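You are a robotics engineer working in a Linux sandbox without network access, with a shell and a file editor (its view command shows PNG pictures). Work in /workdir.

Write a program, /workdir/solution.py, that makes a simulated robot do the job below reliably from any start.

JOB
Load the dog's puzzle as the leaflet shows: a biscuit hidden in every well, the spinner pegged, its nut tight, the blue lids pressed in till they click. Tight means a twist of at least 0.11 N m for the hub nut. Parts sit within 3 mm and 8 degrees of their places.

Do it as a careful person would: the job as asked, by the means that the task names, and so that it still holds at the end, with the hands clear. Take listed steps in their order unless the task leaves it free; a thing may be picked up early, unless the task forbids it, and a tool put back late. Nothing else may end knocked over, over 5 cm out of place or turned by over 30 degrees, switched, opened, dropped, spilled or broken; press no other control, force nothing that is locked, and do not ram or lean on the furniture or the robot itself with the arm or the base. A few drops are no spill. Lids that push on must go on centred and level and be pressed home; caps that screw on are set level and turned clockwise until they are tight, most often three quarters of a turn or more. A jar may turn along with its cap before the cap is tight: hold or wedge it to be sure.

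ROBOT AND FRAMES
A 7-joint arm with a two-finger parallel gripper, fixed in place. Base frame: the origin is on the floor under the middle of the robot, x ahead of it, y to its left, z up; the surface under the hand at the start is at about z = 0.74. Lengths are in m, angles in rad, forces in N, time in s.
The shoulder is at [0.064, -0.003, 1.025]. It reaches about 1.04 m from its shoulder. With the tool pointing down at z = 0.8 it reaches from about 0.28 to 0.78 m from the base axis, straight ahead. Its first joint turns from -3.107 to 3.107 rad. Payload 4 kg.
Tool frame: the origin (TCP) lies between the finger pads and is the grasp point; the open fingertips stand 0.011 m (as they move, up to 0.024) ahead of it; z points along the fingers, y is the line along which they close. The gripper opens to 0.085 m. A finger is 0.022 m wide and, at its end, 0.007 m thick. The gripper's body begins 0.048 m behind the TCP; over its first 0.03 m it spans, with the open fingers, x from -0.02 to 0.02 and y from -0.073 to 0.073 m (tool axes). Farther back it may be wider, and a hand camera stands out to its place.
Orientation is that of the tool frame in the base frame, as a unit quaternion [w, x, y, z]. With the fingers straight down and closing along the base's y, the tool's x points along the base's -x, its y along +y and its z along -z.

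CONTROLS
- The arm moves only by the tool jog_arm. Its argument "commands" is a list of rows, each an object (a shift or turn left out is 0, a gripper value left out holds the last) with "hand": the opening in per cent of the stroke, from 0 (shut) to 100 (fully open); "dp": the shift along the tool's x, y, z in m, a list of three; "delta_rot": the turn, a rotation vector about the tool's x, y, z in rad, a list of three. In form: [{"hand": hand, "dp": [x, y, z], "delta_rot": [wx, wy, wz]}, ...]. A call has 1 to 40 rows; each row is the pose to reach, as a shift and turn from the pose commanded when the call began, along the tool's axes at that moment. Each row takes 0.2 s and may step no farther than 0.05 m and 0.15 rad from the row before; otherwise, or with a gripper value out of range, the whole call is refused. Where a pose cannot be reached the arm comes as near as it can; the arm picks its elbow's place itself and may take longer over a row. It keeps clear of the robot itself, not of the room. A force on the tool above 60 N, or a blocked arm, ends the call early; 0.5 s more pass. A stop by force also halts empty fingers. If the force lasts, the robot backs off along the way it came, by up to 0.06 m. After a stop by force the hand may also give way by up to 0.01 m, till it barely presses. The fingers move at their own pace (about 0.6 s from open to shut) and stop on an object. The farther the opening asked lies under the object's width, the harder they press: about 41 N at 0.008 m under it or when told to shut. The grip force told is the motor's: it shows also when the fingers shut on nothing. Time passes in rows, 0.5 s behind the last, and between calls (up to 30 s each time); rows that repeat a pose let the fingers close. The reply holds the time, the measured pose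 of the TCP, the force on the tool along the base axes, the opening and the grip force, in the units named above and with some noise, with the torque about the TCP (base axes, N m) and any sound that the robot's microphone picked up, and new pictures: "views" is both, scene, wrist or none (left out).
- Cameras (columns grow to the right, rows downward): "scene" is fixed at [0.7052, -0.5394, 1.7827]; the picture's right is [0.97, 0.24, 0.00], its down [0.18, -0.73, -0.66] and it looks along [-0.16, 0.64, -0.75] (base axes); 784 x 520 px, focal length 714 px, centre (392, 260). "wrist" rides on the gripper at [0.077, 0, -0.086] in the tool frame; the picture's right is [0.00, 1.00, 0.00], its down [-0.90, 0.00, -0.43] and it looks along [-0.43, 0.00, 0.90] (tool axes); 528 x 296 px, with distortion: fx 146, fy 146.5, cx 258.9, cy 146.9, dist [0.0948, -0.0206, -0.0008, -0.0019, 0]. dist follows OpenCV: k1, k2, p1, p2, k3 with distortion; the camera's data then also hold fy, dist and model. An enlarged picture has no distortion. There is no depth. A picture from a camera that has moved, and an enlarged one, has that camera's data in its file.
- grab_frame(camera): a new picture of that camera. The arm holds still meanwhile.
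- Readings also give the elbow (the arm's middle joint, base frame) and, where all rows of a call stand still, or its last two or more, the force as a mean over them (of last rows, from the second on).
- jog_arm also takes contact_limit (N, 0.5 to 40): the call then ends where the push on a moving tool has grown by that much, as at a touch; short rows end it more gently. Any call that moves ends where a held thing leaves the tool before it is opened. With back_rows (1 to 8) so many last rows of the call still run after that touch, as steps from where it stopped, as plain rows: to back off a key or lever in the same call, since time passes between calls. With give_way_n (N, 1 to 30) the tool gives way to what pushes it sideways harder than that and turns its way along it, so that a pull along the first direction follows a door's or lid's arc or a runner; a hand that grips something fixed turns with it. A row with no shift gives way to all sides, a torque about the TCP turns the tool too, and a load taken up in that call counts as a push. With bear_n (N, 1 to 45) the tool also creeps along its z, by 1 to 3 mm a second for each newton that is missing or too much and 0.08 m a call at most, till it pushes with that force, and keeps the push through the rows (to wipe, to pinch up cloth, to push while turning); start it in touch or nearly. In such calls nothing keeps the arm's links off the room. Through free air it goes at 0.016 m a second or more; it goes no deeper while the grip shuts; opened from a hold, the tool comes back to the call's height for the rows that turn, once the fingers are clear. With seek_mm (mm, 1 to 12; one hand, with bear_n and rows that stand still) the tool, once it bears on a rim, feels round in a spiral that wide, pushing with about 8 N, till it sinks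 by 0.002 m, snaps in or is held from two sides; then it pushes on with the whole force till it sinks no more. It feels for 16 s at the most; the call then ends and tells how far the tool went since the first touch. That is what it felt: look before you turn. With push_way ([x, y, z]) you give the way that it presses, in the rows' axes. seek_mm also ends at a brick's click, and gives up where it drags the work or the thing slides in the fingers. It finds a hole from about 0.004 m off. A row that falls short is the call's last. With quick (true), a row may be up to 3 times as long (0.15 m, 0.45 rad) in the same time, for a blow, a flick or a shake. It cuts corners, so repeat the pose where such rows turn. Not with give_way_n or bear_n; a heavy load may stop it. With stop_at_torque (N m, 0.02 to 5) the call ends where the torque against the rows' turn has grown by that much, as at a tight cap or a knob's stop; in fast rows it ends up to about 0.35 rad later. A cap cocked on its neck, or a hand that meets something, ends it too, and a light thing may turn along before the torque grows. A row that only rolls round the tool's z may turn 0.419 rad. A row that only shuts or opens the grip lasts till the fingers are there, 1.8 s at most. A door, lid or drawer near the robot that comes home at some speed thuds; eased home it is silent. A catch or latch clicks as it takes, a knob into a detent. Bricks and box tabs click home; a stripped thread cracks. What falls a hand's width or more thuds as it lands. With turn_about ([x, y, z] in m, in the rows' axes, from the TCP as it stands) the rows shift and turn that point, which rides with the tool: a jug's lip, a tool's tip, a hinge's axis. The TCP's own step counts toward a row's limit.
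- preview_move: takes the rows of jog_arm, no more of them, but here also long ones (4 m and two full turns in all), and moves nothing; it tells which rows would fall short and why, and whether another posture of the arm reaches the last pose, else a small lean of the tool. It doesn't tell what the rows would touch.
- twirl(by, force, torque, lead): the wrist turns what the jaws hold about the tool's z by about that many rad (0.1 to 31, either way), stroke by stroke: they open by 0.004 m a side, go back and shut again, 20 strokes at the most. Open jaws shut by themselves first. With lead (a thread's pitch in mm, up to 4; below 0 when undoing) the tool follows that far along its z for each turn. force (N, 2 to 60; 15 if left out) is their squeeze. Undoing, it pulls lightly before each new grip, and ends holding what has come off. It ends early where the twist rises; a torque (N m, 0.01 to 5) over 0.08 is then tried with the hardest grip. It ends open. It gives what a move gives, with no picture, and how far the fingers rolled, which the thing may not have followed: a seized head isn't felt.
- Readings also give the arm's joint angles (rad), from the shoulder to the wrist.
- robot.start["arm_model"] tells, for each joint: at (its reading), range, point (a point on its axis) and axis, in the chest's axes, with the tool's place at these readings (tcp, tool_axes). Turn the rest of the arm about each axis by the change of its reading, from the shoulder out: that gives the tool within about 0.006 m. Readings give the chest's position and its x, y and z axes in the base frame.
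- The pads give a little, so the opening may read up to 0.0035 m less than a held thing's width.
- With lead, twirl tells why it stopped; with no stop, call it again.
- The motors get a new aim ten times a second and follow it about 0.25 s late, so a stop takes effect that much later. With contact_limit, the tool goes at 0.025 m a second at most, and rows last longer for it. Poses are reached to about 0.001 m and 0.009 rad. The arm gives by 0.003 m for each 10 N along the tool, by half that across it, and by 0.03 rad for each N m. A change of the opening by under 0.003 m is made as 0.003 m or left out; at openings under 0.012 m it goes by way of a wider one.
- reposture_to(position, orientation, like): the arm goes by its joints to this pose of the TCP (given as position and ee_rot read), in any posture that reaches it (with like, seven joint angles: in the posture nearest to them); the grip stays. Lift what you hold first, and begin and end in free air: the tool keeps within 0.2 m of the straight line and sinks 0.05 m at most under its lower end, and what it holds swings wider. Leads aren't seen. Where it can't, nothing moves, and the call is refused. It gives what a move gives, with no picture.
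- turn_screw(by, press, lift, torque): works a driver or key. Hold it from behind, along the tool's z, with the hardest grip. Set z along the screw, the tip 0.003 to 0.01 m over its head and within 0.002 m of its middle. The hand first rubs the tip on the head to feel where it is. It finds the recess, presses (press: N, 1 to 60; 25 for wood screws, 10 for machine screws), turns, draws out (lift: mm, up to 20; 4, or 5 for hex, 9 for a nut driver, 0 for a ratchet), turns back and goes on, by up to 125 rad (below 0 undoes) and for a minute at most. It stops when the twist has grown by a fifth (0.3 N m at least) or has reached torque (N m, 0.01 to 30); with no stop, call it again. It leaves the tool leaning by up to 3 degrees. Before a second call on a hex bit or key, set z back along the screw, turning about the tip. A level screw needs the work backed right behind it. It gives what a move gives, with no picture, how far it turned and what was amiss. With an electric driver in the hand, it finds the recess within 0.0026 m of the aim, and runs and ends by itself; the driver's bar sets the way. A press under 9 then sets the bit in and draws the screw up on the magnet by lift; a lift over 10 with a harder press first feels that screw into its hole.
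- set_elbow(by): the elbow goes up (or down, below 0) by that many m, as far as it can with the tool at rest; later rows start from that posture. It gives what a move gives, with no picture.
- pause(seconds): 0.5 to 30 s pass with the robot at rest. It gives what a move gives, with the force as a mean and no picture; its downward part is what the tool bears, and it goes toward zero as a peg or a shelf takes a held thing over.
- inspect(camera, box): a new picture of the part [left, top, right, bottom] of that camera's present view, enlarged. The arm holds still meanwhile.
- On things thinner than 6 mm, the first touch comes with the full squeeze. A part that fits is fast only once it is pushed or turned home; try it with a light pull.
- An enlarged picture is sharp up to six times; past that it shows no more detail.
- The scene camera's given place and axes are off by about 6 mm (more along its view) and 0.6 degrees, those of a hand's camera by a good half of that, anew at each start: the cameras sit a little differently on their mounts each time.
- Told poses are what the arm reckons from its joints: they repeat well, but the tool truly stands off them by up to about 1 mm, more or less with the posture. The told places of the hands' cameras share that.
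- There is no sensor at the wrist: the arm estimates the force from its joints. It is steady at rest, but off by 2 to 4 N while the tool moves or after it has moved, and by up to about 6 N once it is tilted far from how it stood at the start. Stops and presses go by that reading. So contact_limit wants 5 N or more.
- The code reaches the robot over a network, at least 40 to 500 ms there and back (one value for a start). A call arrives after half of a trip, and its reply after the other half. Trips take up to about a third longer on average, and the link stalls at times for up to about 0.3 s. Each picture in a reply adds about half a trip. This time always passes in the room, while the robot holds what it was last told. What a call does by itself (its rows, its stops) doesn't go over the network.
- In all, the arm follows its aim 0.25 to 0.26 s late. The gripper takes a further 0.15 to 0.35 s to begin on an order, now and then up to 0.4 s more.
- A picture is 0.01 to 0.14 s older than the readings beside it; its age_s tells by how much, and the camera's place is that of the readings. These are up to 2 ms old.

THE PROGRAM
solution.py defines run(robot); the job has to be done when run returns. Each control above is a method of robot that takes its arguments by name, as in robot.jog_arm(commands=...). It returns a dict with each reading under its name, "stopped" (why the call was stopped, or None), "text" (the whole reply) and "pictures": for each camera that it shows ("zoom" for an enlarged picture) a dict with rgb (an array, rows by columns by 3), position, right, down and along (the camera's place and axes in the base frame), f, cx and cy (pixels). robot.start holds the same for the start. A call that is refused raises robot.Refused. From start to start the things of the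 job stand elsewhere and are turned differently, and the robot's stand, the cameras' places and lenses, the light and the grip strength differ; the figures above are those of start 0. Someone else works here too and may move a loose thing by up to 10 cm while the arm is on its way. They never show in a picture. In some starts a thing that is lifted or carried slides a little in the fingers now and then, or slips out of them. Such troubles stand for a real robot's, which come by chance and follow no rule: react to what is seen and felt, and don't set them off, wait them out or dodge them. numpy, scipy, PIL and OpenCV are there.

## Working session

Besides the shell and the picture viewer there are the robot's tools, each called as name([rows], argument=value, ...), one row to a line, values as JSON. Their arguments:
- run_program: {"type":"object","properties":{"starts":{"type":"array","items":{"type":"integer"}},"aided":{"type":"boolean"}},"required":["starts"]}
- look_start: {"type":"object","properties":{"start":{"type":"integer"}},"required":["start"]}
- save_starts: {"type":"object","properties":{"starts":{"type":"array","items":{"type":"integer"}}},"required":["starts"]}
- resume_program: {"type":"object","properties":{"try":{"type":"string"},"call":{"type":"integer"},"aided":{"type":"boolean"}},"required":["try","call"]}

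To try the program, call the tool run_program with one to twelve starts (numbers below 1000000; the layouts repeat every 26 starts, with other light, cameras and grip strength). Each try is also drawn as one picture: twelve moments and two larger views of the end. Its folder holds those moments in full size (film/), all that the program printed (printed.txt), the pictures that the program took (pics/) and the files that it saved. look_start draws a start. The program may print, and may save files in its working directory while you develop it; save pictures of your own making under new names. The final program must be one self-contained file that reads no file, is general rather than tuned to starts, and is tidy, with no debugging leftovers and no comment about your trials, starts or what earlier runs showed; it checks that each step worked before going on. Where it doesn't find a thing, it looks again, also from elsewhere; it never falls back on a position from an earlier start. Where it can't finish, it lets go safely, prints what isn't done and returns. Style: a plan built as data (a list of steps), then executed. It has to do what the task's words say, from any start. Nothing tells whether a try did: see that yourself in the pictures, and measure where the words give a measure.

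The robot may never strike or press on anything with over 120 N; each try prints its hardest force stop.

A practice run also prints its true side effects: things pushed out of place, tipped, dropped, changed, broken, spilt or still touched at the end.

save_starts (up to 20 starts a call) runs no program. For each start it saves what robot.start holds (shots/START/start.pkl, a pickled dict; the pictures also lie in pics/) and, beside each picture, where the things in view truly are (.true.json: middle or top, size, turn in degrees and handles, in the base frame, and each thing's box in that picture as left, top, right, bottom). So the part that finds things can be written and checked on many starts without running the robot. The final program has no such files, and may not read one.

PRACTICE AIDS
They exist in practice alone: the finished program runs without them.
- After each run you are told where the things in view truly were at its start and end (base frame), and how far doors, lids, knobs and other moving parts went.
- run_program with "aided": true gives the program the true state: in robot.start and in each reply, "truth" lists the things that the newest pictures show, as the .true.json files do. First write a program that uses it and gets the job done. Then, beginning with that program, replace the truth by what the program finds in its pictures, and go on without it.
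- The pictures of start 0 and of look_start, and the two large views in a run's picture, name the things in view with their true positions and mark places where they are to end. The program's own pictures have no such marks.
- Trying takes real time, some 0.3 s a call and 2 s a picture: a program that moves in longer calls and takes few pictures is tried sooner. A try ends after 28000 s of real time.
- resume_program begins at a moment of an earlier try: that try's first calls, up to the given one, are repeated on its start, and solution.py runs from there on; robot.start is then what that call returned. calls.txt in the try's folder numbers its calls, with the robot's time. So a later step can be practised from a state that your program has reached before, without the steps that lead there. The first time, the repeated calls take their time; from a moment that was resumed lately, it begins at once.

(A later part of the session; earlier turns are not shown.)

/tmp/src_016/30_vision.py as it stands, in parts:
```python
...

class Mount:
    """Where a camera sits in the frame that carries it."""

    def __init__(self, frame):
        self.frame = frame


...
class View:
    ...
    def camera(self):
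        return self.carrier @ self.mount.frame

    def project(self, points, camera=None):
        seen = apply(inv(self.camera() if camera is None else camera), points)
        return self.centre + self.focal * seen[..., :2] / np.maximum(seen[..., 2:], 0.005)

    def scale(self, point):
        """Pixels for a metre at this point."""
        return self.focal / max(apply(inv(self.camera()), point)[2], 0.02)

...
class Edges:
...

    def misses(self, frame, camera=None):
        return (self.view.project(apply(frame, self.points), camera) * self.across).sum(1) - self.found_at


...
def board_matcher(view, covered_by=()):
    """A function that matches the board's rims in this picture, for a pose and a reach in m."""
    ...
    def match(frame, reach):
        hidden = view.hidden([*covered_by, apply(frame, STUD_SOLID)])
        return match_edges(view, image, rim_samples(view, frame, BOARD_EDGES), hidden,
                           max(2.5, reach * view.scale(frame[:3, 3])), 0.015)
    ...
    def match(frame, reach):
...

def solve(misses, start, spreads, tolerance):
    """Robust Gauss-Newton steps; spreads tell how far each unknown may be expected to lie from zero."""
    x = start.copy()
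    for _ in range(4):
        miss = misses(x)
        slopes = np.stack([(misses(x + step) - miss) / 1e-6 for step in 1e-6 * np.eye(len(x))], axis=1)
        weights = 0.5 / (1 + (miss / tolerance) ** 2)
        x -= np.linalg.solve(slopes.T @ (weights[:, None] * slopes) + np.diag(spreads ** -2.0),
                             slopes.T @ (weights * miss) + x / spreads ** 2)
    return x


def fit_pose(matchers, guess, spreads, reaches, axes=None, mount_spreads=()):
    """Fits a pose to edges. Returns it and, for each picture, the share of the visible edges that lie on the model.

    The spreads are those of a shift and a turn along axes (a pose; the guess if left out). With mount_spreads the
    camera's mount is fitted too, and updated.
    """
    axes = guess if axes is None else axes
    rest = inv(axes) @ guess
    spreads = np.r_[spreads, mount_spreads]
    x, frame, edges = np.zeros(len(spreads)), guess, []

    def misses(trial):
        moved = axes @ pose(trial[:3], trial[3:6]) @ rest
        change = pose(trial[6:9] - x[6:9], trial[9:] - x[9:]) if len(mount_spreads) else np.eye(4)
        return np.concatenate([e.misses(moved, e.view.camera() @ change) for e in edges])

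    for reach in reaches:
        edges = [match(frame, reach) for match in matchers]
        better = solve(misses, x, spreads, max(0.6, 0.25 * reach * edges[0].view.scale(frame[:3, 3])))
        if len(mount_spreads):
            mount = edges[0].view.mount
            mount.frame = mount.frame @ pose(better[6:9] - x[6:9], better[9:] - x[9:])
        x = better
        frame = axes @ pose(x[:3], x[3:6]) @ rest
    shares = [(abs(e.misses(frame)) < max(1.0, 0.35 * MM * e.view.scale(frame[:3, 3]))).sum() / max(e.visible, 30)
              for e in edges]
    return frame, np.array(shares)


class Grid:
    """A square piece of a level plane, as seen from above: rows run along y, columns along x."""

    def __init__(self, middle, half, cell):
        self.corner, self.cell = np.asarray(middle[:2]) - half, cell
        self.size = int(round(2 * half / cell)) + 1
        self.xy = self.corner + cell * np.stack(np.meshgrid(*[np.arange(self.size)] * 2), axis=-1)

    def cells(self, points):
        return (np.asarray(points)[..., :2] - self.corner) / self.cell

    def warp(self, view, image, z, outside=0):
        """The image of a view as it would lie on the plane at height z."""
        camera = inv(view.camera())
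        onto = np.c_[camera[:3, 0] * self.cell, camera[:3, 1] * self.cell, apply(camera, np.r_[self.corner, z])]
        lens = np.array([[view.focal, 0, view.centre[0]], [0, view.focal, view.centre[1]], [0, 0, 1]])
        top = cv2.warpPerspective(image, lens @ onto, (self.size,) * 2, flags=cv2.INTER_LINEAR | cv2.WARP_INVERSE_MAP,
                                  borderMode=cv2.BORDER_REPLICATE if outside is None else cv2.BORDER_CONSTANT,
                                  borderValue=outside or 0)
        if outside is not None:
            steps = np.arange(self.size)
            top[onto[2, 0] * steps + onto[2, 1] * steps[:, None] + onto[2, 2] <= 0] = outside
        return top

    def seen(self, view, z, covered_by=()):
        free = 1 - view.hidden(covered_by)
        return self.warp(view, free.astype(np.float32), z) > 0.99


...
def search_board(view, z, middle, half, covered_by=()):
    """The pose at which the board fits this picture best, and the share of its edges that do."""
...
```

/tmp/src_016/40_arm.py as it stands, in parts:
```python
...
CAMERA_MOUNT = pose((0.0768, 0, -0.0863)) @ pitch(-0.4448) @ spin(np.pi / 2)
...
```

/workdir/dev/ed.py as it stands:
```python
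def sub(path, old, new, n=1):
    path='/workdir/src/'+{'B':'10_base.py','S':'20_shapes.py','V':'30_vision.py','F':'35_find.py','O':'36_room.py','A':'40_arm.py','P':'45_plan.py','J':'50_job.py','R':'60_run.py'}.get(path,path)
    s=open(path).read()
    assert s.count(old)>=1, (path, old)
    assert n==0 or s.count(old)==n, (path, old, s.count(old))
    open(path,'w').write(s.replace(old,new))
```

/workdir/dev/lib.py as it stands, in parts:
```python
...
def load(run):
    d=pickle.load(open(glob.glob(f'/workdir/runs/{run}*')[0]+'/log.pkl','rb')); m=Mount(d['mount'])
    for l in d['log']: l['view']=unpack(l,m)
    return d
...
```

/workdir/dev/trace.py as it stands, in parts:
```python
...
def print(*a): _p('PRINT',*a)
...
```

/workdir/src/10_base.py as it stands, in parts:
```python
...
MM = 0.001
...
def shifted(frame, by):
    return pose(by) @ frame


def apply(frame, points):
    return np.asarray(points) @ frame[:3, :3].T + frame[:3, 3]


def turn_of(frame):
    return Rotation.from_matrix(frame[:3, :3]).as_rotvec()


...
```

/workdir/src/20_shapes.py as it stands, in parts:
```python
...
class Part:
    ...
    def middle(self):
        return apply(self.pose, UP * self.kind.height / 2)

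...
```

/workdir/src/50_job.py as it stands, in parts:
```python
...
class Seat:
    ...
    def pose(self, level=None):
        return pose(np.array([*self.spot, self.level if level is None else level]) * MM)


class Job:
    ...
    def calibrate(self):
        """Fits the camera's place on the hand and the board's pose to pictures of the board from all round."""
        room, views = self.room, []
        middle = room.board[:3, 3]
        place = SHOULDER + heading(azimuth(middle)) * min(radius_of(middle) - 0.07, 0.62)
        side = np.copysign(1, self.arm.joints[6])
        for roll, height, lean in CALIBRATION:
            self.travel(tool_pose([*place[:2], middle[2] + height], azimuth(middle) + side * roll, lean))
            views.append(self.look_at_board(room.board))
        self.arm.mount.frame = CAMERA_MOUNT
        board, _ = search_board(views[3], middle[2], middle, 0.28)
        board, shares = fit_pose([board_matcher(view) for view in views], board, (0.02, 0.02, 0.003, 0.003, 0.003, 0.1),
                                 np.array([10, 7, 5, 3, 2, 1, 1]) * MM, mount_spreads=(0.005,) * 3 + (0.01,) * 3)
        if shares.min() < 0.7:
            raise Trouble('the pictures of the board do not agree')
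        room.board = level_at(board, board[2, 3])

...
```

```bash
cd /workdir && cp -r src /tmp/src_020 && cat dev/t_find.py; echo ------; cat dev/t_find2.py; echo -----; cat dev/t_cal.py; echo ----; grep -n -E 'rejected|PRINT' runs/020_start{31,35,51}/trace.txt | cut -c1-220
```

```text
exec(open('lib.py').read())
def chroma(part,views):
    px=np.vstack([v.log[cv2.erode(v.cover(part.solids()),np.ones((3,3),np.uint8))&(1-v.hidden())>0] for v in views])
    return np.median(px[:,0]-px[:,1]),np.median(px[:,1]-px[:,2]),np.median(px.mean(1))
out={}
for i in map(int,sys.argv[1:]):
    board,V=survey(i); table=board[2,3]-BOARD_THICKNESS
    tiles=V['tile'][:12]
    room=Room(board); grid=Grid(board[:3,3],0.56,2*MM); tp=true_parts(i); t0=time.time()
    for kind in KINDS:
        found=find_parts(kind,tiles,grid,table,[board_solid(board)],False)
        for p in found:
            dmin=min(norm(np.array(t['centre'][:2])-p.middle()[:2]) for k,t in tp if k is kind)
            out.setdefault((kind.name,dmin<0.008),[]).append((i,p.share,*chroma(p,showing(tiles,p) or tiles)))
        for k,t in tp:
            if k is kind and not any(norm(np.array(t['centre'][:2])-p.middle()[:2])<0.008 for p in found): print('missed',i,kind.name,t['centre'],t['tilt'])
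    print(i,round(time.time()-t0),'s')
pickle.dump(out,open(f'/tmp/find_{sys.argv[1]}.pkl','wb'))
------
import pickle,numpy as np
np.set_printoptions(precision=2,suppress=True,linewidth=200)
o={}
for f in ('/tmp/find_0.pkl','/tmp/find_11.pkl'):
    for k,v in pickle.load(open(f,'rb')).items(): o.setdefault(k,[]).extend(v)
for k in sorted(o):
    a=np.array(o[k])
    if k[1]: print(k,len(a),'min',a.min(0)[1:],'med',np.median(a,0)[1:],'max',a.max(0)[1:])
    else: print(k,len(a),' '.join(str(r) for r in a[np.argsort(-a[:,1])][:8]))
-----
exec(open('lib.py').read())
runs=['020_start%d'%s for s in (26,27,29,31,33,35,38,51)]+['016_start%d'%s for s in (0,3,5,10)]
for r in runs:
    d=load(r); L=[l for l in d['log'] if l['tag']=='calibrate'][:6]; V=[l['view'] for l in L]
    ts=L[0]['truth']['things'] if isinstance(L[0]['truth'],dict) else L[0]['truth']
    tb=[t for t in ts if 'board' in t['name']][0]
    board=d['log'][6]['board']; mount=V[0].mount; m0=mount.frame.copy()
    f0=[v.focal for v in V]; c0=[v.centre.copy() for v in V]
    out=[]
    for free in (0,1):
        mount.frame=m0.copy(); b=board.copy(); k=0
        for it in range(4):
            for v,f in zip(V,f0): v.focal=f*(1+k)
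            E=[board_matcher(v)(b,1*MM) for v in V]
            def misses(x):
                o=[]
                for e,f in zip(E,f0):
                    e.view.focal=f*(1+k+x[12])
                    o.append(e.misses(b@pose(x[:3],x[3:6]),e.view.camera()@pose(x[6:9],x[9:12])))
                return np.concatenate(o)
            x=solve(misses,np.zeros(13),np.array([.02,.02,.02,.003,.003,.1,.01,.01,.01,.02,.02,.02,0.03 if free else 1e-7]),0.6)
            res=misses(x); b=b@pose(x[:3],x[3:6]); mount.frame=mount.frame@pose(x[6:9],x[9:12]); k+=x[12]
        dm=inv(CAMERA_MOUNT)@mount.frame
        out.append(f"b {(b[:3,3]-tb['centre'] if 'centre' in tb else b[:3,3]-tb['top'])*1000} tilt {np.degrees(tilt_of(b)):.2f} m {(dm[:3,3]*1000).round(1)} k {k*100:.2f}% res {np.median(abs(res)):.3f}")
    np.set_printoptions(precision=1)
    print(r,*out,sep=' | ')
----
runs/020_start31/trace.txt:24:    rejected <biscuit [224.3 507.9 742.3] [0. 0. 0.] 0.56> colour True true-est [-2.3 -0.9 -2.8] tilt 0
runs/020_start31/trace.txt:25:PRINT put a biscuit into spinner well 1: the biscuit is not where it was seen
runs/020_start31/trace.txt:69:    rejected <biscuit [439.7 520.9 742.5] [0. 0. 0.] 0.52> colour True true-est [-40.7  65.1  -3. ] tilt 0
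runs/020_start31/trace.txt:70:PRINT put a biscuit into spinner well 2: the biscuit is not where it was seen
runs/020_start31/trace.txt:88:    rejected <biscuit [464.8 426.1 793.2] [ 31.9 -49.9  -4.2] 0.22> colour True true-est [-14.2  -5.9 -33.1] tilt 0
runs/020_start31/trace.txt:89:PRINT put a biscuit into spinner well 2: the biscuit is not where it was seen
runs/020_start31/trace.txt:107:    rejected <biscuit [447.2 417.5 770.7] [-0. -0.  0.] 0.33> colour True true-est [ -2.2  -0.5 -14.2] tilt 0
runs/020_start31/trace.txt:108:PRINT put a biscuit into spinner well 2: the biscuit is not where it was seen
runs/020_start31/trace.txt:352:PRINT put a biscuit into lid well 1: the biscuit can not be gripped where it lies
runs/020_start31/trace.txt:367:    rejected <biscuit [418.4 468.4 754. ] [ 34.7  84.7 -34.9] 0.37> colour True true-est [ 21.3 -47.1   9.9] tilt 0
runs/020_start31/trace.txt:368:PRINT put a biscuit into lid well 1: the biscuit is not where it was seen
runs/020_start31/trace.txt:384:    rejected <biscuit [575.2 339.9 786.2] [-104.9   35.6  106.2] 0.35> colour False true-est [-10.3  -6.5 -30.3] tilt 0
runs/020_start31/trace.txt:385:PRINT put a biscuit into lid well 1: the biscuit is not where it was seen
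runs/020_start31/trace.txt:404:    rejected <biscuit [497.1 409.2 775.3] [0. 0. 0.] 0.33> colour True true-est [ -8.1 -47.2 -18.8] tilt 0
runs/020_start31/trace.txt:405:PRINT put a biscuit into lid well 1: the biscuit is not where it was seen
runs/020_start31/trace.txt:422:    rejected <biscuit [631.2 280.8 779.5] [ 104.3   34.8 -107.2] 0.46> colour False true-est [-17.2  -0.3 -23.7] tilt 0
runs/020_start31/trace.txt:423:PRINT put a biscuit into lid well 1: the biscuit is not where it was seen
runs/020_start31/trace.txt:440:    rejected <biscuit [598.3 276.7 766. ] [ 0. -0.  0.] 0.23> colour False true-est [  9.7  -0.7 -17.5] tilt 0
runs/020_start31/trace.txt:441:PRINT put a biscuit into lid well 1: the biscuit is not where it was seen
runs/020_start31/trace.txt:458:    rejected <biscuit [604.5 294.  787.8] [-23.   16.8  -9.9] 0.33> colour True true-est [  1.2 -20.7 -38.4] tilt 0
runs/020_start31/trace.txt:459:PRINT put a biscuit into lid well 1: the biscuit is not where it was seen
runs/020_start31/trace.txt:475:    rejected <biscuit [541.7 346.8 779.3] [ 39.3  81.4 -40.7] 0.32> colour True true-est [ 12.6  -2.9 -23.6] tilt 0
runs/020_start31/trace.txt:476:PRINT put a biscuit into lid well 1: the biscuit is not where it was seen
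runs/020_start31/trace.txt:493:    rejected <biscuit [497.1 410.8 781.9] [-0.  0. -0.] 0.27> colour True true-est [ -8.1 -48.8 -25.4] tilt 0
runs/020_start31/trace.txt:494:PRINT put a biscuit into lid well 1: what looked like a biscuit is none
runs/020_start31/trace.txt:505:    rejected <biscuit [497.7 410.5 787.1] [  4.3 -11.4  24.3] 0.37> colour True true-est [ -7.4 -47.6 -30.5] tilt 0
runs/020_start31/trace.txt:506:PRINT put a biscuit into lid well 1: the biscuit is not where it was seen
runs/020_start31/trace.txt:521:    rejected <biscuit [397.2 426.6 753.9] [-100.3   42.3  100.4] 0.32> colour True true-est [ 53.  -16.   10.1] tilt 0
runs/020_start31/trace.txt:522:PRINT put a biscuit into lid well 1: the biscuit is not where it was seen
runs/020_start31/trace.txt:561:PRINT put a biscuit into lid well 2: no biscuit is to be seen
runs/020_start31/trace.txt:569:PRINT put a biscuit into lid well 2: no biscuit is to be seen
runs/020_start31/trace.txt:577:PRINT put a biscuit into lid well 2: no biscuit is to be seen
runs/020_start31/trace.txt:585:PRINT put a biscuit into lid well 2: no biscuit is to be seen
runs/020_start31/trace.txt:620:PRINT put a biscuit into lid well 3: no biscuit is to be seen
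runs/020_start31/trace.txt:628:PRINT put a biscuit into lid well 3: no biscuit is to be seen
runs/020_start31/trace.txt:636:PRINT put a biscuit into lid well 3: no biscuit is to be seen
runs/020_start31/trace.txt:644:PRINT put a biscuit into lid well 3: no biscuit is to be seen
runs/020_start31/trace.txt:652:PRINT put a biscuit into lid well 3: no biscuit is to be seen
runs/020_start31/trace.txt:660:PRINT put a biscuit into lid well 3: no biscuit is to be seen
runs/020_start31/trace.txt:734:PRINT press blue lid 3 in: no blue lid is to be seen
runs/020_start31/trace.txt:776:PRINT The puzzle is loaded.
runs/020_start35/trace.txt:26:    rejected <biscuit [573.6 459.6 740.9] [ 1.4 -1.4 -4.7] 0.45> colour True true-est [ 0.6 -3.4  4.6] tilt 0
runs/020_start35/trace.txt:27:PRINT put a biscuit into spinner well 1: the biscuit is not where it was seen
runs/020_start35/trace.txt:194:    rejected <biscuit [689.4 515.3 739.5] [ 7.8  3.8 -0.2] 0.59> colour True true-est [ 1.1 -0.3  0.1] tilt 0
runs/020_start35/trace.txt:195:PRINT put a biscuit into track well 1: the biscuit is not where it was seen
runs/020_start35/trace.txt:243:    rejected <biscuit [790.5 452.6 745.7] [-29.    0.5 -10.3] 0.59> colour True true-est [-0.9 -0.2 -1.3] tilt 28
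runs/020_start35/trace.txt:244:PRINT put a biscuit into track well 2: the biscuit is not where it was seen
runs/020_start35/trace.txt:260:    rejected <biscuit [630.4 193.5 766.3] [ 0.  0. -0.] 0.25> colour True true-est [ 57.6 -18.5  -9.8] tilt 0
runs/020_start35/trace.txt:261:PRINT put a biscuit into track well 2: the biscuit is not where it was seen
runs/020_start35/trace.txt:279:    rejected <biscuit [722.  211.  779.8] [0. 0. 0.] 0.39> colour True true-est [-34.  -36.  -23.3] tilt 0
runs/020_start35/trace.txt:280:PRINT put a biscuit into track well 2: the biscuit is not where it was seen
runs/020_start35/trace.txt:298:    rejected <biscuit [699.6 263.3 785.5] [-61.4  71.8  63.5] 0.26> colour True true-est [-15.8 -25.7 -21.7] tilt 0
runs/020_start35/trace.txt:299:PRINT put a biscuit into track well 2: the biscuit is not where it was seen
runs/020_start35/trace.txt:316:    rejected <biscuit [667.8 259.  786. ] [-72.5  66.6  73.1] 0.32> colour True true-est [ 17.9 -21.5 -22.1] tilt 0
runs/020_start35/trace.txt:317:PRINT put a biscuit into track well 2: the biscuit is not where it was seen
runs/020_start35/trace.txt:332:    rejected <biscuit [731.3 114.4 758.7] [0. 0. 0.] 0.16> colour True true-est [ -1.3  -0.4 -10.2] tilt 0
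runs/020_start35/trace.txt:333:PRINT put a biscuit into track well 2: the biscuit is not where it was seen
runs/020_start35/trace.txt:350:    rejected <biscuit [730.2 117.1 762.4] [-0. -0.  0.] 0.43> colour True true-est [ -0.2  -3.1 -13.9] tilt 0
runs/020_start35/trace.txt:351:PRINT put a biscuit into track well 2: what looked like a biscuit is none
runs/020_start35/trace.txt:438:    rejected <biscuit [724.7 210.4 777.6] [ -2.6 -27.   -4.4] 0.52> colour True true-est [-33.3 -35.8 -20.3] tilt 0
runs/020_start35/trace.txt:439:PRINT put a biscuit into lid well 1: the biscuit is not where it was seen
runs/020_start35/trace.txt:455:    rejected <biscuit [722.8 110.5 777.9] [ 65.8  70.4 -66.8] 0.39> colour True true-est [  6.7  10.9 -22. ] tilt 0
runs/020_start35/trace.txt:456:PRINT put a biscuit into lid well 1: the biscuit is not where it was seen
runs/020_start35/trace.txt:473:    rejected <biscuit [734.5  42.4 771.8] [0. 0. 0.] 0.31> colour False true-est [  1.5  -7.4 -23.3] tilt 0
runs/020_start35/trace.txt:474:PRINT put a biscuit into lid well 1: the biscuit is not where it was seen
runs/020_start35/trace.txt:492:    rejected <biscuit [757.6  74.7 787.6] [-2.8 87.3  2.9] 0.39> colour True true-est [-29.1 -40.2 -32. ] tilt 0
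runs/020_start35/trace.txt:493:PRINT put a biscuit into lid well 1: the biscuit is not where it was seen
runs/020_start35/trace.txt:508:    rejected <biscuit [741.1  78.9 778.2] [-15.5  -5.3   0.4] 0.31> colour True true-est [-10.4  33.1 -29.3] tilt 0
runs/020_start35/trace.txt:509:PRINT put a biscuit into lid well 1: the biscuit is not where it was seen
runs/020_start35/trace.txt:525:    rejected <biscuit [727.1  27.1 762.3] [-0. -0. -0.] 0.21> colour False true-est [  8.9   7.9 -13.8] tilt 0
runs/020_start35/trace.txt:526:PRINT put a biscuit into lid well 1: the biscuit is not where it was seen
runs/020_start35/trace.txt:543:    rejected <biscuit [513.  117.4 742. ] [-0. -0. -0.] 0.18> colour True true-est [175.   57.6  14.5] tilt 0
runs/020_start35/trace.txt:544:PRINT put a biscuit into lid well 1: the biscuit is not where it was seen
runs/020_start35/trace.txt:559:    rejected <biscuit [725.4 206.7 781.4] [-0. -0.  0.] 0.36> colour True true-est [-37.4 -31.7 -24.9] tilt 0
runs/020_start35/trace.txt:560:PRINT put a biscuit into lid well 1: the biscuit is not where it was seen
runs/020_start35/trace.txt:576:    rejected <biscuit [736.5 108.  777.5] [-2.6 89.2  2.6] 0.39> colour True true-est [-14.    5.5 -21.6] tilt 0
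runs/020_start35/trace.txt:577:PRINT put a biscuit into lid well 1: the biscuit is not where it was seen
runs/020_start35/trace.txt:594:    rejected <biscuit [742.2  56.  777.8] [ 65.9  70.5 -67. ] 0.43> colour False true-est [ -6.7 -13.6 -21.9] tilt 0
runs/020_start35/trace.txt:595:PRINT put a biscuit into lid well 1: the biscuit is not where it was seen
runs/020_start35/trace.txt:619:PRINT put a biscuit into lid well 1: the arm stopped on its way: the held thing left the tool; the commanded pose is now the measured one
runs/020_start35/trace.txt:666:    rejected <biscuit [790.4 453.2 745. ] [-28.5   0.3  -9.7] 0.59> colour True true-est [-0.7 -0.7 -0.6] tilt 28
runs/020_start35/trace.txt:667:PRINT put a biscuit into lid well 2: the biscuit is not where it was seen
runs/020_start35/trace.txt:683:    rejected <biscuit [905.5  19.  751.2] [ 69.9  68.4 -70.3] 0.28> colour False true-est [-169.3   23.5    4.7] tilt 0
runs/020_start35/trace.txt:684:PRINT put a biscuit into lid well 2: the biscuit is not where it was seen
runs/020_start35/trace.txt:703:    rejected <biscuit [655.3 121.8 783.1] [-5.5 30.9 -4.4] 0.34> colour True true-est [ -8.2  -5.3 -33.5] tilt 0
runs/020_start35/trace.txt:704:PRINT put a biscuit into lid well 2: the biscuit is not where it was seen
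runs/020_start35/trace.txt:722:    rejected <biscuit [655.2 120.9 775.8] [ 8.  23.3 -0.2] 0.49> colour True true-est [ -7.1  -2.9 -26.6] tilt 0
runs/020_start35/trace.txt:723:PRINT put a biscuit into lid well 2: the biscuit is not where it was seen
runs/020_start35/trace.txt:738:    rejected <biscuit [1045.3  -38.5  740.3] [-0.  0.  0.] 0.05> colour True true-est [-309.3   73.5    8.2] tilt 0
runs/020_start35/trace.txt:739:PRINT put a biscuit into lid well 2: the biscuit is not where it was seen
runs/020_start35/trace.txt:754:    rejected <biscuit [1038.2   79.4  740.5] [0. 0. 0.] 0.00> colour False true-est [-302.2  -44.4    8. ] tilt 0
runs/020_start35/trace.txt:755:PRINT put a biscuit into lid well 2: what looked like a biscuit is none
runs/020_start35/trace.txt:765:    rejected <biscuit [890.1  72.7 740.4] [ 0. -0. -0.] 0.01> colour True true-est [-154.1  -37.7    8.1] tilt 0
runs/020_start35/trace.txt:766:PRINT put a biscuit into lid well 2: what looked like a biscuit is none
runs/020_start35/trace.txt:779:    rejected <biscuit [243.  181.2 752.6] [ 36.   84.6 -36. ] 0.18> colour True true-est [402.8 -58.8   3.4] tilt 0
runs/020_start35/trace.txt:780:PRINT put a biscuit into lid well 2: the biscuit is not where it was seen
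runs/020_start35/trace.txt:800:    rejected <biscuit [790.7 452.7 745.9] [-28.6   4.1   5.1] 0.60> colour True true-est [-1.  -0.3 -1.5] tilt 28
runs/020_start35/trace.txt:801:PRINT put a biscuit into lid well 2: the biscuit is not where it was seen
runs/020_start35/trace.txt:818:    rejected <biscuit [612.4 215.1 779. ] [-0. -0.  0.] 0.29> colour True true-est [ 72.6  29.9 -22.5] tilt 0
runs/020_start35/trace.txt:819:PRINT put a biscuit into lid well 2: the biscuit is not where it was seen
runs/020_start35/trace.txt:837:    rejected <biscuit [421.1 408.2 739.9] [-0.  0.  0.] 0.10> colour True true-est [269.9 105.8  -0.4] tilt 0
runs/020_start35/trace.txt:838:PRINT put a biscuit into lid well 2: the biscuit is not where it was seen
runs/020_start35/trace.txt:857:    rejected <biscuit [455.8  98.5 752.2] [ 69.1  69.3 -69.2] 0.19> colour True true-est [195.2  26.    3.8] tilt 0
runs/020_start35/trace.txt:858:PRINT put a biscuit into lid well 2: the biscuit is not where it was seen
runs/020_start35/trace.txt:862:PRINT Not done: put a biscuit into lid well 2; put a biscuit into lid well 3; press blue lid 1 in; press blue lid 2 in; press blue lid 3 in; see that a peg is still in its place; see that a
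runs/020_start51/trace.txt:57:PRINT put a biscuit into spinner well 2: it found no way there; nothing moved
runs/020_start51/trace.txt:69:    rejected <biscuit [161.6 703.  740.1] [-0. -0. -0.] 0.56> colour True true-est [-1.6 -0.  -0.6] tilt 0
runs/020_start51/trace.txt:70:PRINT put a biscuit into spinner well 2: the biscuit is not where it was seen
runs/020_start51/trace.txt:87:    rejected <biscuit [397.8 582.8 767.4] [-0. -0.  0.] 0.29> colour True true-est [  0.2   0.2 -10.9] tilt 0
runs/020_start51/trace.txt:88:PRINT put a biscuit into spinner well 2: the biscuit is not where it was seen
runs/020_start51/trace.txt:105:    rejected <biscuit [397.6 591.5 791.9] [ 0.  0. -0.] 0.39> colour True true-est [  0.4  -8.5 -35.4] tilt 0
runs/020_start51/trace.txt:106:PRINT put a biscuit into spinner well 2: the biscuit is not where it was seen
runs/020_start51/trace.txt:260:    rejected <biscuit [168.  411.3 737. ] [-0.  0.  0.] 0.12> colour True true-est [-95.  197.7   2.5] tilt 0
runs/020_start51/trace.txt:261:PRINT put a biscuit into track well 2: the biscuit is not where it was seen
runs/020_start51/trace.txt:280:    rejected <biscuit [547.8 469.  784.5] [ 101.8   39.7 -102.9] 0.33> colour False true-est [-29.3  48.1 -28.6] tilt 0
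runs/020_start51/trace.txt:281:PRINT put a biscuit into track well 2: the biscuit is not where it was seen
runs/020_start51/trace.txt:299:    rejected <biscuit [518.5 511.1 762.8] [0. 0. 0.] 0.46> colour True true-est [ -5.5   0.9 -14.3] tilt 0
runs/020_start51/trace.txt:300:PRINT put a biscuit into track well 2: what looked like a biscuit is none
runs/020_start51/trace.txt:311:    rejected <biscuit [447.4 578.5 776.9] [-0. -0. -0.] 0.44> colour True true-est [ -4.4 -47.5 -20.4] tilt 0
runs/020_start51/trace.txt:312:PRINT put a biscuit into track well 2: the biscuit is not where it was seen
runs/020_start51/trace.txt:332:    rejected <biscuit [339.8 865.4 738.7] [ 0. -0.  0.] 0.60> colour True true-est [-1.8  0.6  0.8] tilt 0
runs/020_start51/trace.txt:333:PRINT put a biscuit into track well 2: the biscuit is not where it was seen
runs/020_start51/trace.txt:351:    rejected <biscuit [396.8 605.4 784.4] [-86.   55.9  86.9] 0.36> colour True true-est [  2.2 -30.2 -20.5] tilt 0
runs/020_start51/trace.txt:352:PRINT put a biscuit into track well 2: the biscuit is not where it was seen
runs/020_start51/trace.txt:367:    rejected <biscuit [364.  596.4 763.5] [-0. -0.  0.] 0.14> colour False true-est [ 32.  -14.4  -7. ] tilt 0
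runs/020_start51/trace.txt:368:PRINT put a biscuit into track well 2: the biscuit is not where it was seen
runs/020_start51/trace.txt:480:    rejected <biscuit [398.9 590.5 795.2] [-87.   53.7  89.1] 0.29> colour False true-est [  0.5 -15.2 -31.4] tilt 0
runs/020_start51/trace.txt:481:PRINT put a biscuit into lid well 2: the biscuit is not where it was seen
runs/020_start51/trace.txt:497:    rejected <biscuit [451.5 465.7 760.5] [ 0.  0. -0.] 0.19> colour True true-est [ -0.5  -3.7 -12. ] tilt 0
runs/020_start51/trace.txt:498:PRINT put a biscuit into lid well 2: the biscuit is not where it was seen
runs/020_start51/trace.txt:517:    rejected <biscuit [508.8 507.2 773.4] [-99.   43.   99.9] 0.34> colour False true-est [  9.3  -0.7 -17.5] tilt 0
runs/020_start51/trace.txt:518:PRINT put a biscuit into lid well 2: the biscuit is not where it was seen
runs/020_start51/trace.txt:536:    rejected <biscuit [442.6 578.6 779.2] [-3.  29.5 -7.8] 0.57> colour True true-est [ -3.3 -47.7 -21.7] tilt 0
runs/020_start51/trace.txt:537:PRINT put a biscuit into lid well 2: what looked like a biscuit is none
runs/020_start51/trace.txt:548:    rejected <biscuit [453.9 460.5 761.6] [0. 0. 0.] 0.46> colour True true-est [ -2.9   1.5 -13.1] tilt 0
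runs/020_start51/trace.txt:549:PRINT put a biscuit into lid well 2: what looked like a biscuit is none
runs/020_start51/trace.txt:559:    rejected <biscuit [242.3 367.5 750.7] [ 98.7  43.5 -99.5] 0.39> colour False true-est [213.7 100.    5.2] tilt 0
runs/020_start51/trace.txt:560:PRINT put a biscuit into lid well 2: the biscuit is not where it was seen
runs/020_start51/trace.txt:576:    rejected <biscuit [454.9 469.  763.5] [-0. -0. -0.] 0.26> colour True true-est [ -3.9  -7.  -15. ] tilt 0
runs/020_start51/trace.txt:577:PRINT put a biscuit into lid well 2: the biscuit is not where it was seen
runs/020_start51/trace.txt:593:    rejected <biscuit [509.7 508.9 776.1] [-20.1  88.3  20.1] 0.35> colour False true-est [ -3.5  -0.1 -20.1] tilt 0
runs/020_start51/trace.txt:594:PRINT put a biscuit into lid well 2: the biscuit is not where it was seen
runs/020_start51/trace.txt:611:    rejected <biscuit [568.1 460.3 776.5] [-34.6  84.9  34.6] 0.35> colour True true-est [ -5.5 -12.5 -20.5] tilt 0
runs/020_start51/trace.txt:612:PRINT put a biscuit into lid well 2: the biscuit is not where it was seen
runs/020_start51/trace.txt:629:    rejected <biscuit [545.  490.3 768.3] [ 0.  0. -0.] 0.22> colour True true-est [-32.   21.7 -19.8] tilt 0
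runs/020_start51/trace.txt:630:PRINT put a biscuit into lid well 2: the biscuit is not where it was seen
runs/020_start51/trace.txt:645:    rejected <biscuit [451.9 461.2 780.2] [-51.4  14.1  -8. ] 0.37> colour True true-est [ -2.9  -4.9 -28.7] tilt 0
runs/020_start51/trace.txt:646:PRINT put a biscuit into lid well 2: the biscuit is not where it was seen
runs/020_start51/trace.txt:697:PRINT put a biscuit into lid well 3: the biscuit can not be set in as it is held
runs/020_start51/trace.txt:815:PRINT The puzzle is loaded.
```

```bash
cd /workdir && cat > /tmp/e1.py <<'EOF'
exec(open('dev/ed.py').read())
s=open('src/30_vision.py').read()
a=s.index('def solve('); b=s.index('class Grid:')
new='''def solve(misses, start, spreads, tolerance):
    """Robust Gauss-Newton steps; spreads tell how far each unknown may be expected to lie from zero."""
    x = start.copy()
    slopes = np.stack([misses(x + step) for step in 1e-6 * np.eye(len(x))], axis=1)
    slopes = (slopes - misses(x)[:, None]) / 1e-6
    for _ in range(4):
        miss = misses(x)
        weights = 0.5 / (1 + (miss / tolerance) ** 2)
        x -= np.linalg.solve(slopes.T @ (weights[:, None] * slopes) + np.diag(spreads ** -2.0),
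                             slopes.T @ (weights * miss) + x / spreads ** 2)
    return x


def fit_edges(matchers, placing, spreads, reaches):
    """Fits unknowns to edges; placing(unknowns) gives the thing's pose as each picture shows it.

    Returns the unknowns and, for each picture, the share of the visible edges that lie on the model.
    """
    x = np.zeros(len(spreads))
    for reach in reaches:
        frames = placing(x)
        edges = [match(frame, reach) for match, frame in zip(matchers, frames)]
        x = solve(lambda trial: np.concatenate([e.misses(frame) for e, frame in zip(edges, placing(trial))]),
                  x, spreads, max(0.6, 0.25 * reach * edges[0].view.scale(frames[0][:3, 3])))
    return x, np.array([e.share(frame) for e, frame in zip(edges, placing(x))])


def fit_pose(matchers, guess, spreads, reaches, axes=None):
    """The pose that fits best, and the shares. The spreads are those of a shift and a turn along axes (a pose).

    The arm errs a little from place to place, so all pictures but the last may show the thing shifted.
    """
    axes = guess if axes is None else axes
    rest = inv(axes) @ guess

    def placing(x):
        frame = axes @ pose(x[:3], x[3:6]) @ rest
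        return [shifted(frame, drift) for drift in x[6:].reshape(-1, 3)] + [frame]

    x, shares = fit_edges(matchers, placing, np.r_[spreads, np.full(3 * len(matchers) - 3, DRIFT)], reaches)
    return placing(x)[-1], shares


def fit_mount(views, board):
    """Fits the board's pose along with the camera's place on the hand, which is updated. Returns it and the shares."""
    cameras = [view.camera() for view in views]

    def placing(x):
        return [camera @ inv(camera @ pose(x[6:9], x[9:])) @ board @ pose(x[:3], x[3:6]) for camera in cameras]

    spreads = np.r_[0.02, 0.02, 0.003, 0.003, 0.003, 0.1, [0.005] * 3, [0.01] * 3]
    x, shares = fit_edges([board_matcher(view) for view in views], placing, spreads, np.array([10, 7, 5, 3, 2, 1, 1]) * MM)
    views[0].mount.frame = views[0].mount.frame @ pose(x[6:9], x[9:])
    return board @ pose(x[:3], x[3:6]), shares


'''
s=s[:a]+new+s[b:]
open('src/30_vision.py','w').write(s)
sub('V','''    def misses(self, frame, camera=None):
        return (self.view.project(apply(frame, self.points), camera) * self.across).sum(1) - self.found_at
''','''    def misses(self, frame):
        return (self.view.project(apply(frame, self.points)) * self.across).sum(1) - self.found_at

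    def share(self, frame):
        return (abs(self.misses(frame)) < max(1.0, 0.35 * MM * self.view.scale(frame[:3, 3]))).sum() / max(self.visible, 30)
''')
sub('V','''    def project(self, points, camera=None):
        seen = apply(inv(self.camera() if camera is None else camera), points)
''','''    def project(self, points):
        seen = apply(inv(self.camera()), points)
''')
sub('V','''
class Mount:''','''
DRIFT = 0.4 * MM


class Mount:''')
sub('J','''        board, _ = search_board(views[3], middle[2], middle, 0.28)
        board, shares = fit_pose([board_matcher(view) for view in views], board, (0.02, 0.02, 0.003, 0.003, 0.003, 0.1),
                                 np.array([10, 7, 5, 3, 2, 1, 1]) * MM, mount_spreads=(0.005,) * 3 + (0.01,) * 3)
''','''        board, shares = fit_mount(views, search_board(views[3], middle[2], middle, 0.28)[0])
''')
EOF
python /tmp/e1.py && cat > dev/t_cal2.py <<'EOF'
exec(open('lib.py').read())
runs=['020_start%d'%s for s in (26,27,29,31,33,35,38,51)]
np.set_printoptions(precision=2)
for r in runs:
    d=load(r); L=[l for l in d['log'] if l['tag']=='calibrate'][:6]; V=[l['view'] for l in L]
    m0=V[0].mount.frame.copy(); V[0].mount.frame=CAMERA_MOUNT; middle=L[0]['board'][:3,3]; t0=time.time()
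    b,sh=fit_mount(V,search_board(V[3],middle[2],middle,0.28)[0])
    dm=inv(m0)@V[0].mount.frame
    print(r,sh,(b-d['log'][6]['board'])[:3,3]*1000,dm[:3,3]*1000,turn_of(dm)*1000,round(time.time()-t0,1))
EOF
cd dev && python t_cal2.py
```

```text
020_start26 [0.98 0.96 0.98 0.98 0.97 1.  ] [ 0.01 -0.   -0.01] [-0.   -0.02 -0.  ] [-0.06 -0.01  0.09] 0.6
020_start27 [0.98 0.97 0.98 0.97 0.99 0.98] [ 0.  0. -0.] [-0.   -0.01 -0.  ] [-0.03 -0.01 -0.01] 0.6
020_start29 [0.98 0.97 0.98 0.99 0.98 0.97] [-0.  0. -0.] [ 0. -0. -0.] [-0.02 -0.01 -0.  ] 0.6
020_start31 [0.95 0.94 0.98 0.99 1.   0.96] [-0.   -0.   -0.01] [ 0.   -0.01  0.  ] [-0.03 -0.    0.  ] 0.6
020_start33 [0.97 0.95 0.99 1.   0.98 0.98] [-0.  0. -0.] [ 0. -0.  0.] [-0.    0.01 -0.05] 0.6
020_start35 [0.95 0.92 0.99 0.99 0.99 0.97] [-0. -0.  0.] [-0.  0. -0.] [ 0.01  0.   -0.01] 0.6
020_start38 [0.96 0.95 0.99 1.   0.99 0.97] [-0.    0.    0.01] [-0.    0.02 -0.  ] [ 0.07  0.01 -0.03] 0.6
020_start51 [0.97 0.94 0.99 0.99 0.99 0.97] [-0.01  0.    0.01] [-0.01  0.04  0.01] [ 0.19  0.04 -0.06] 0.6
```

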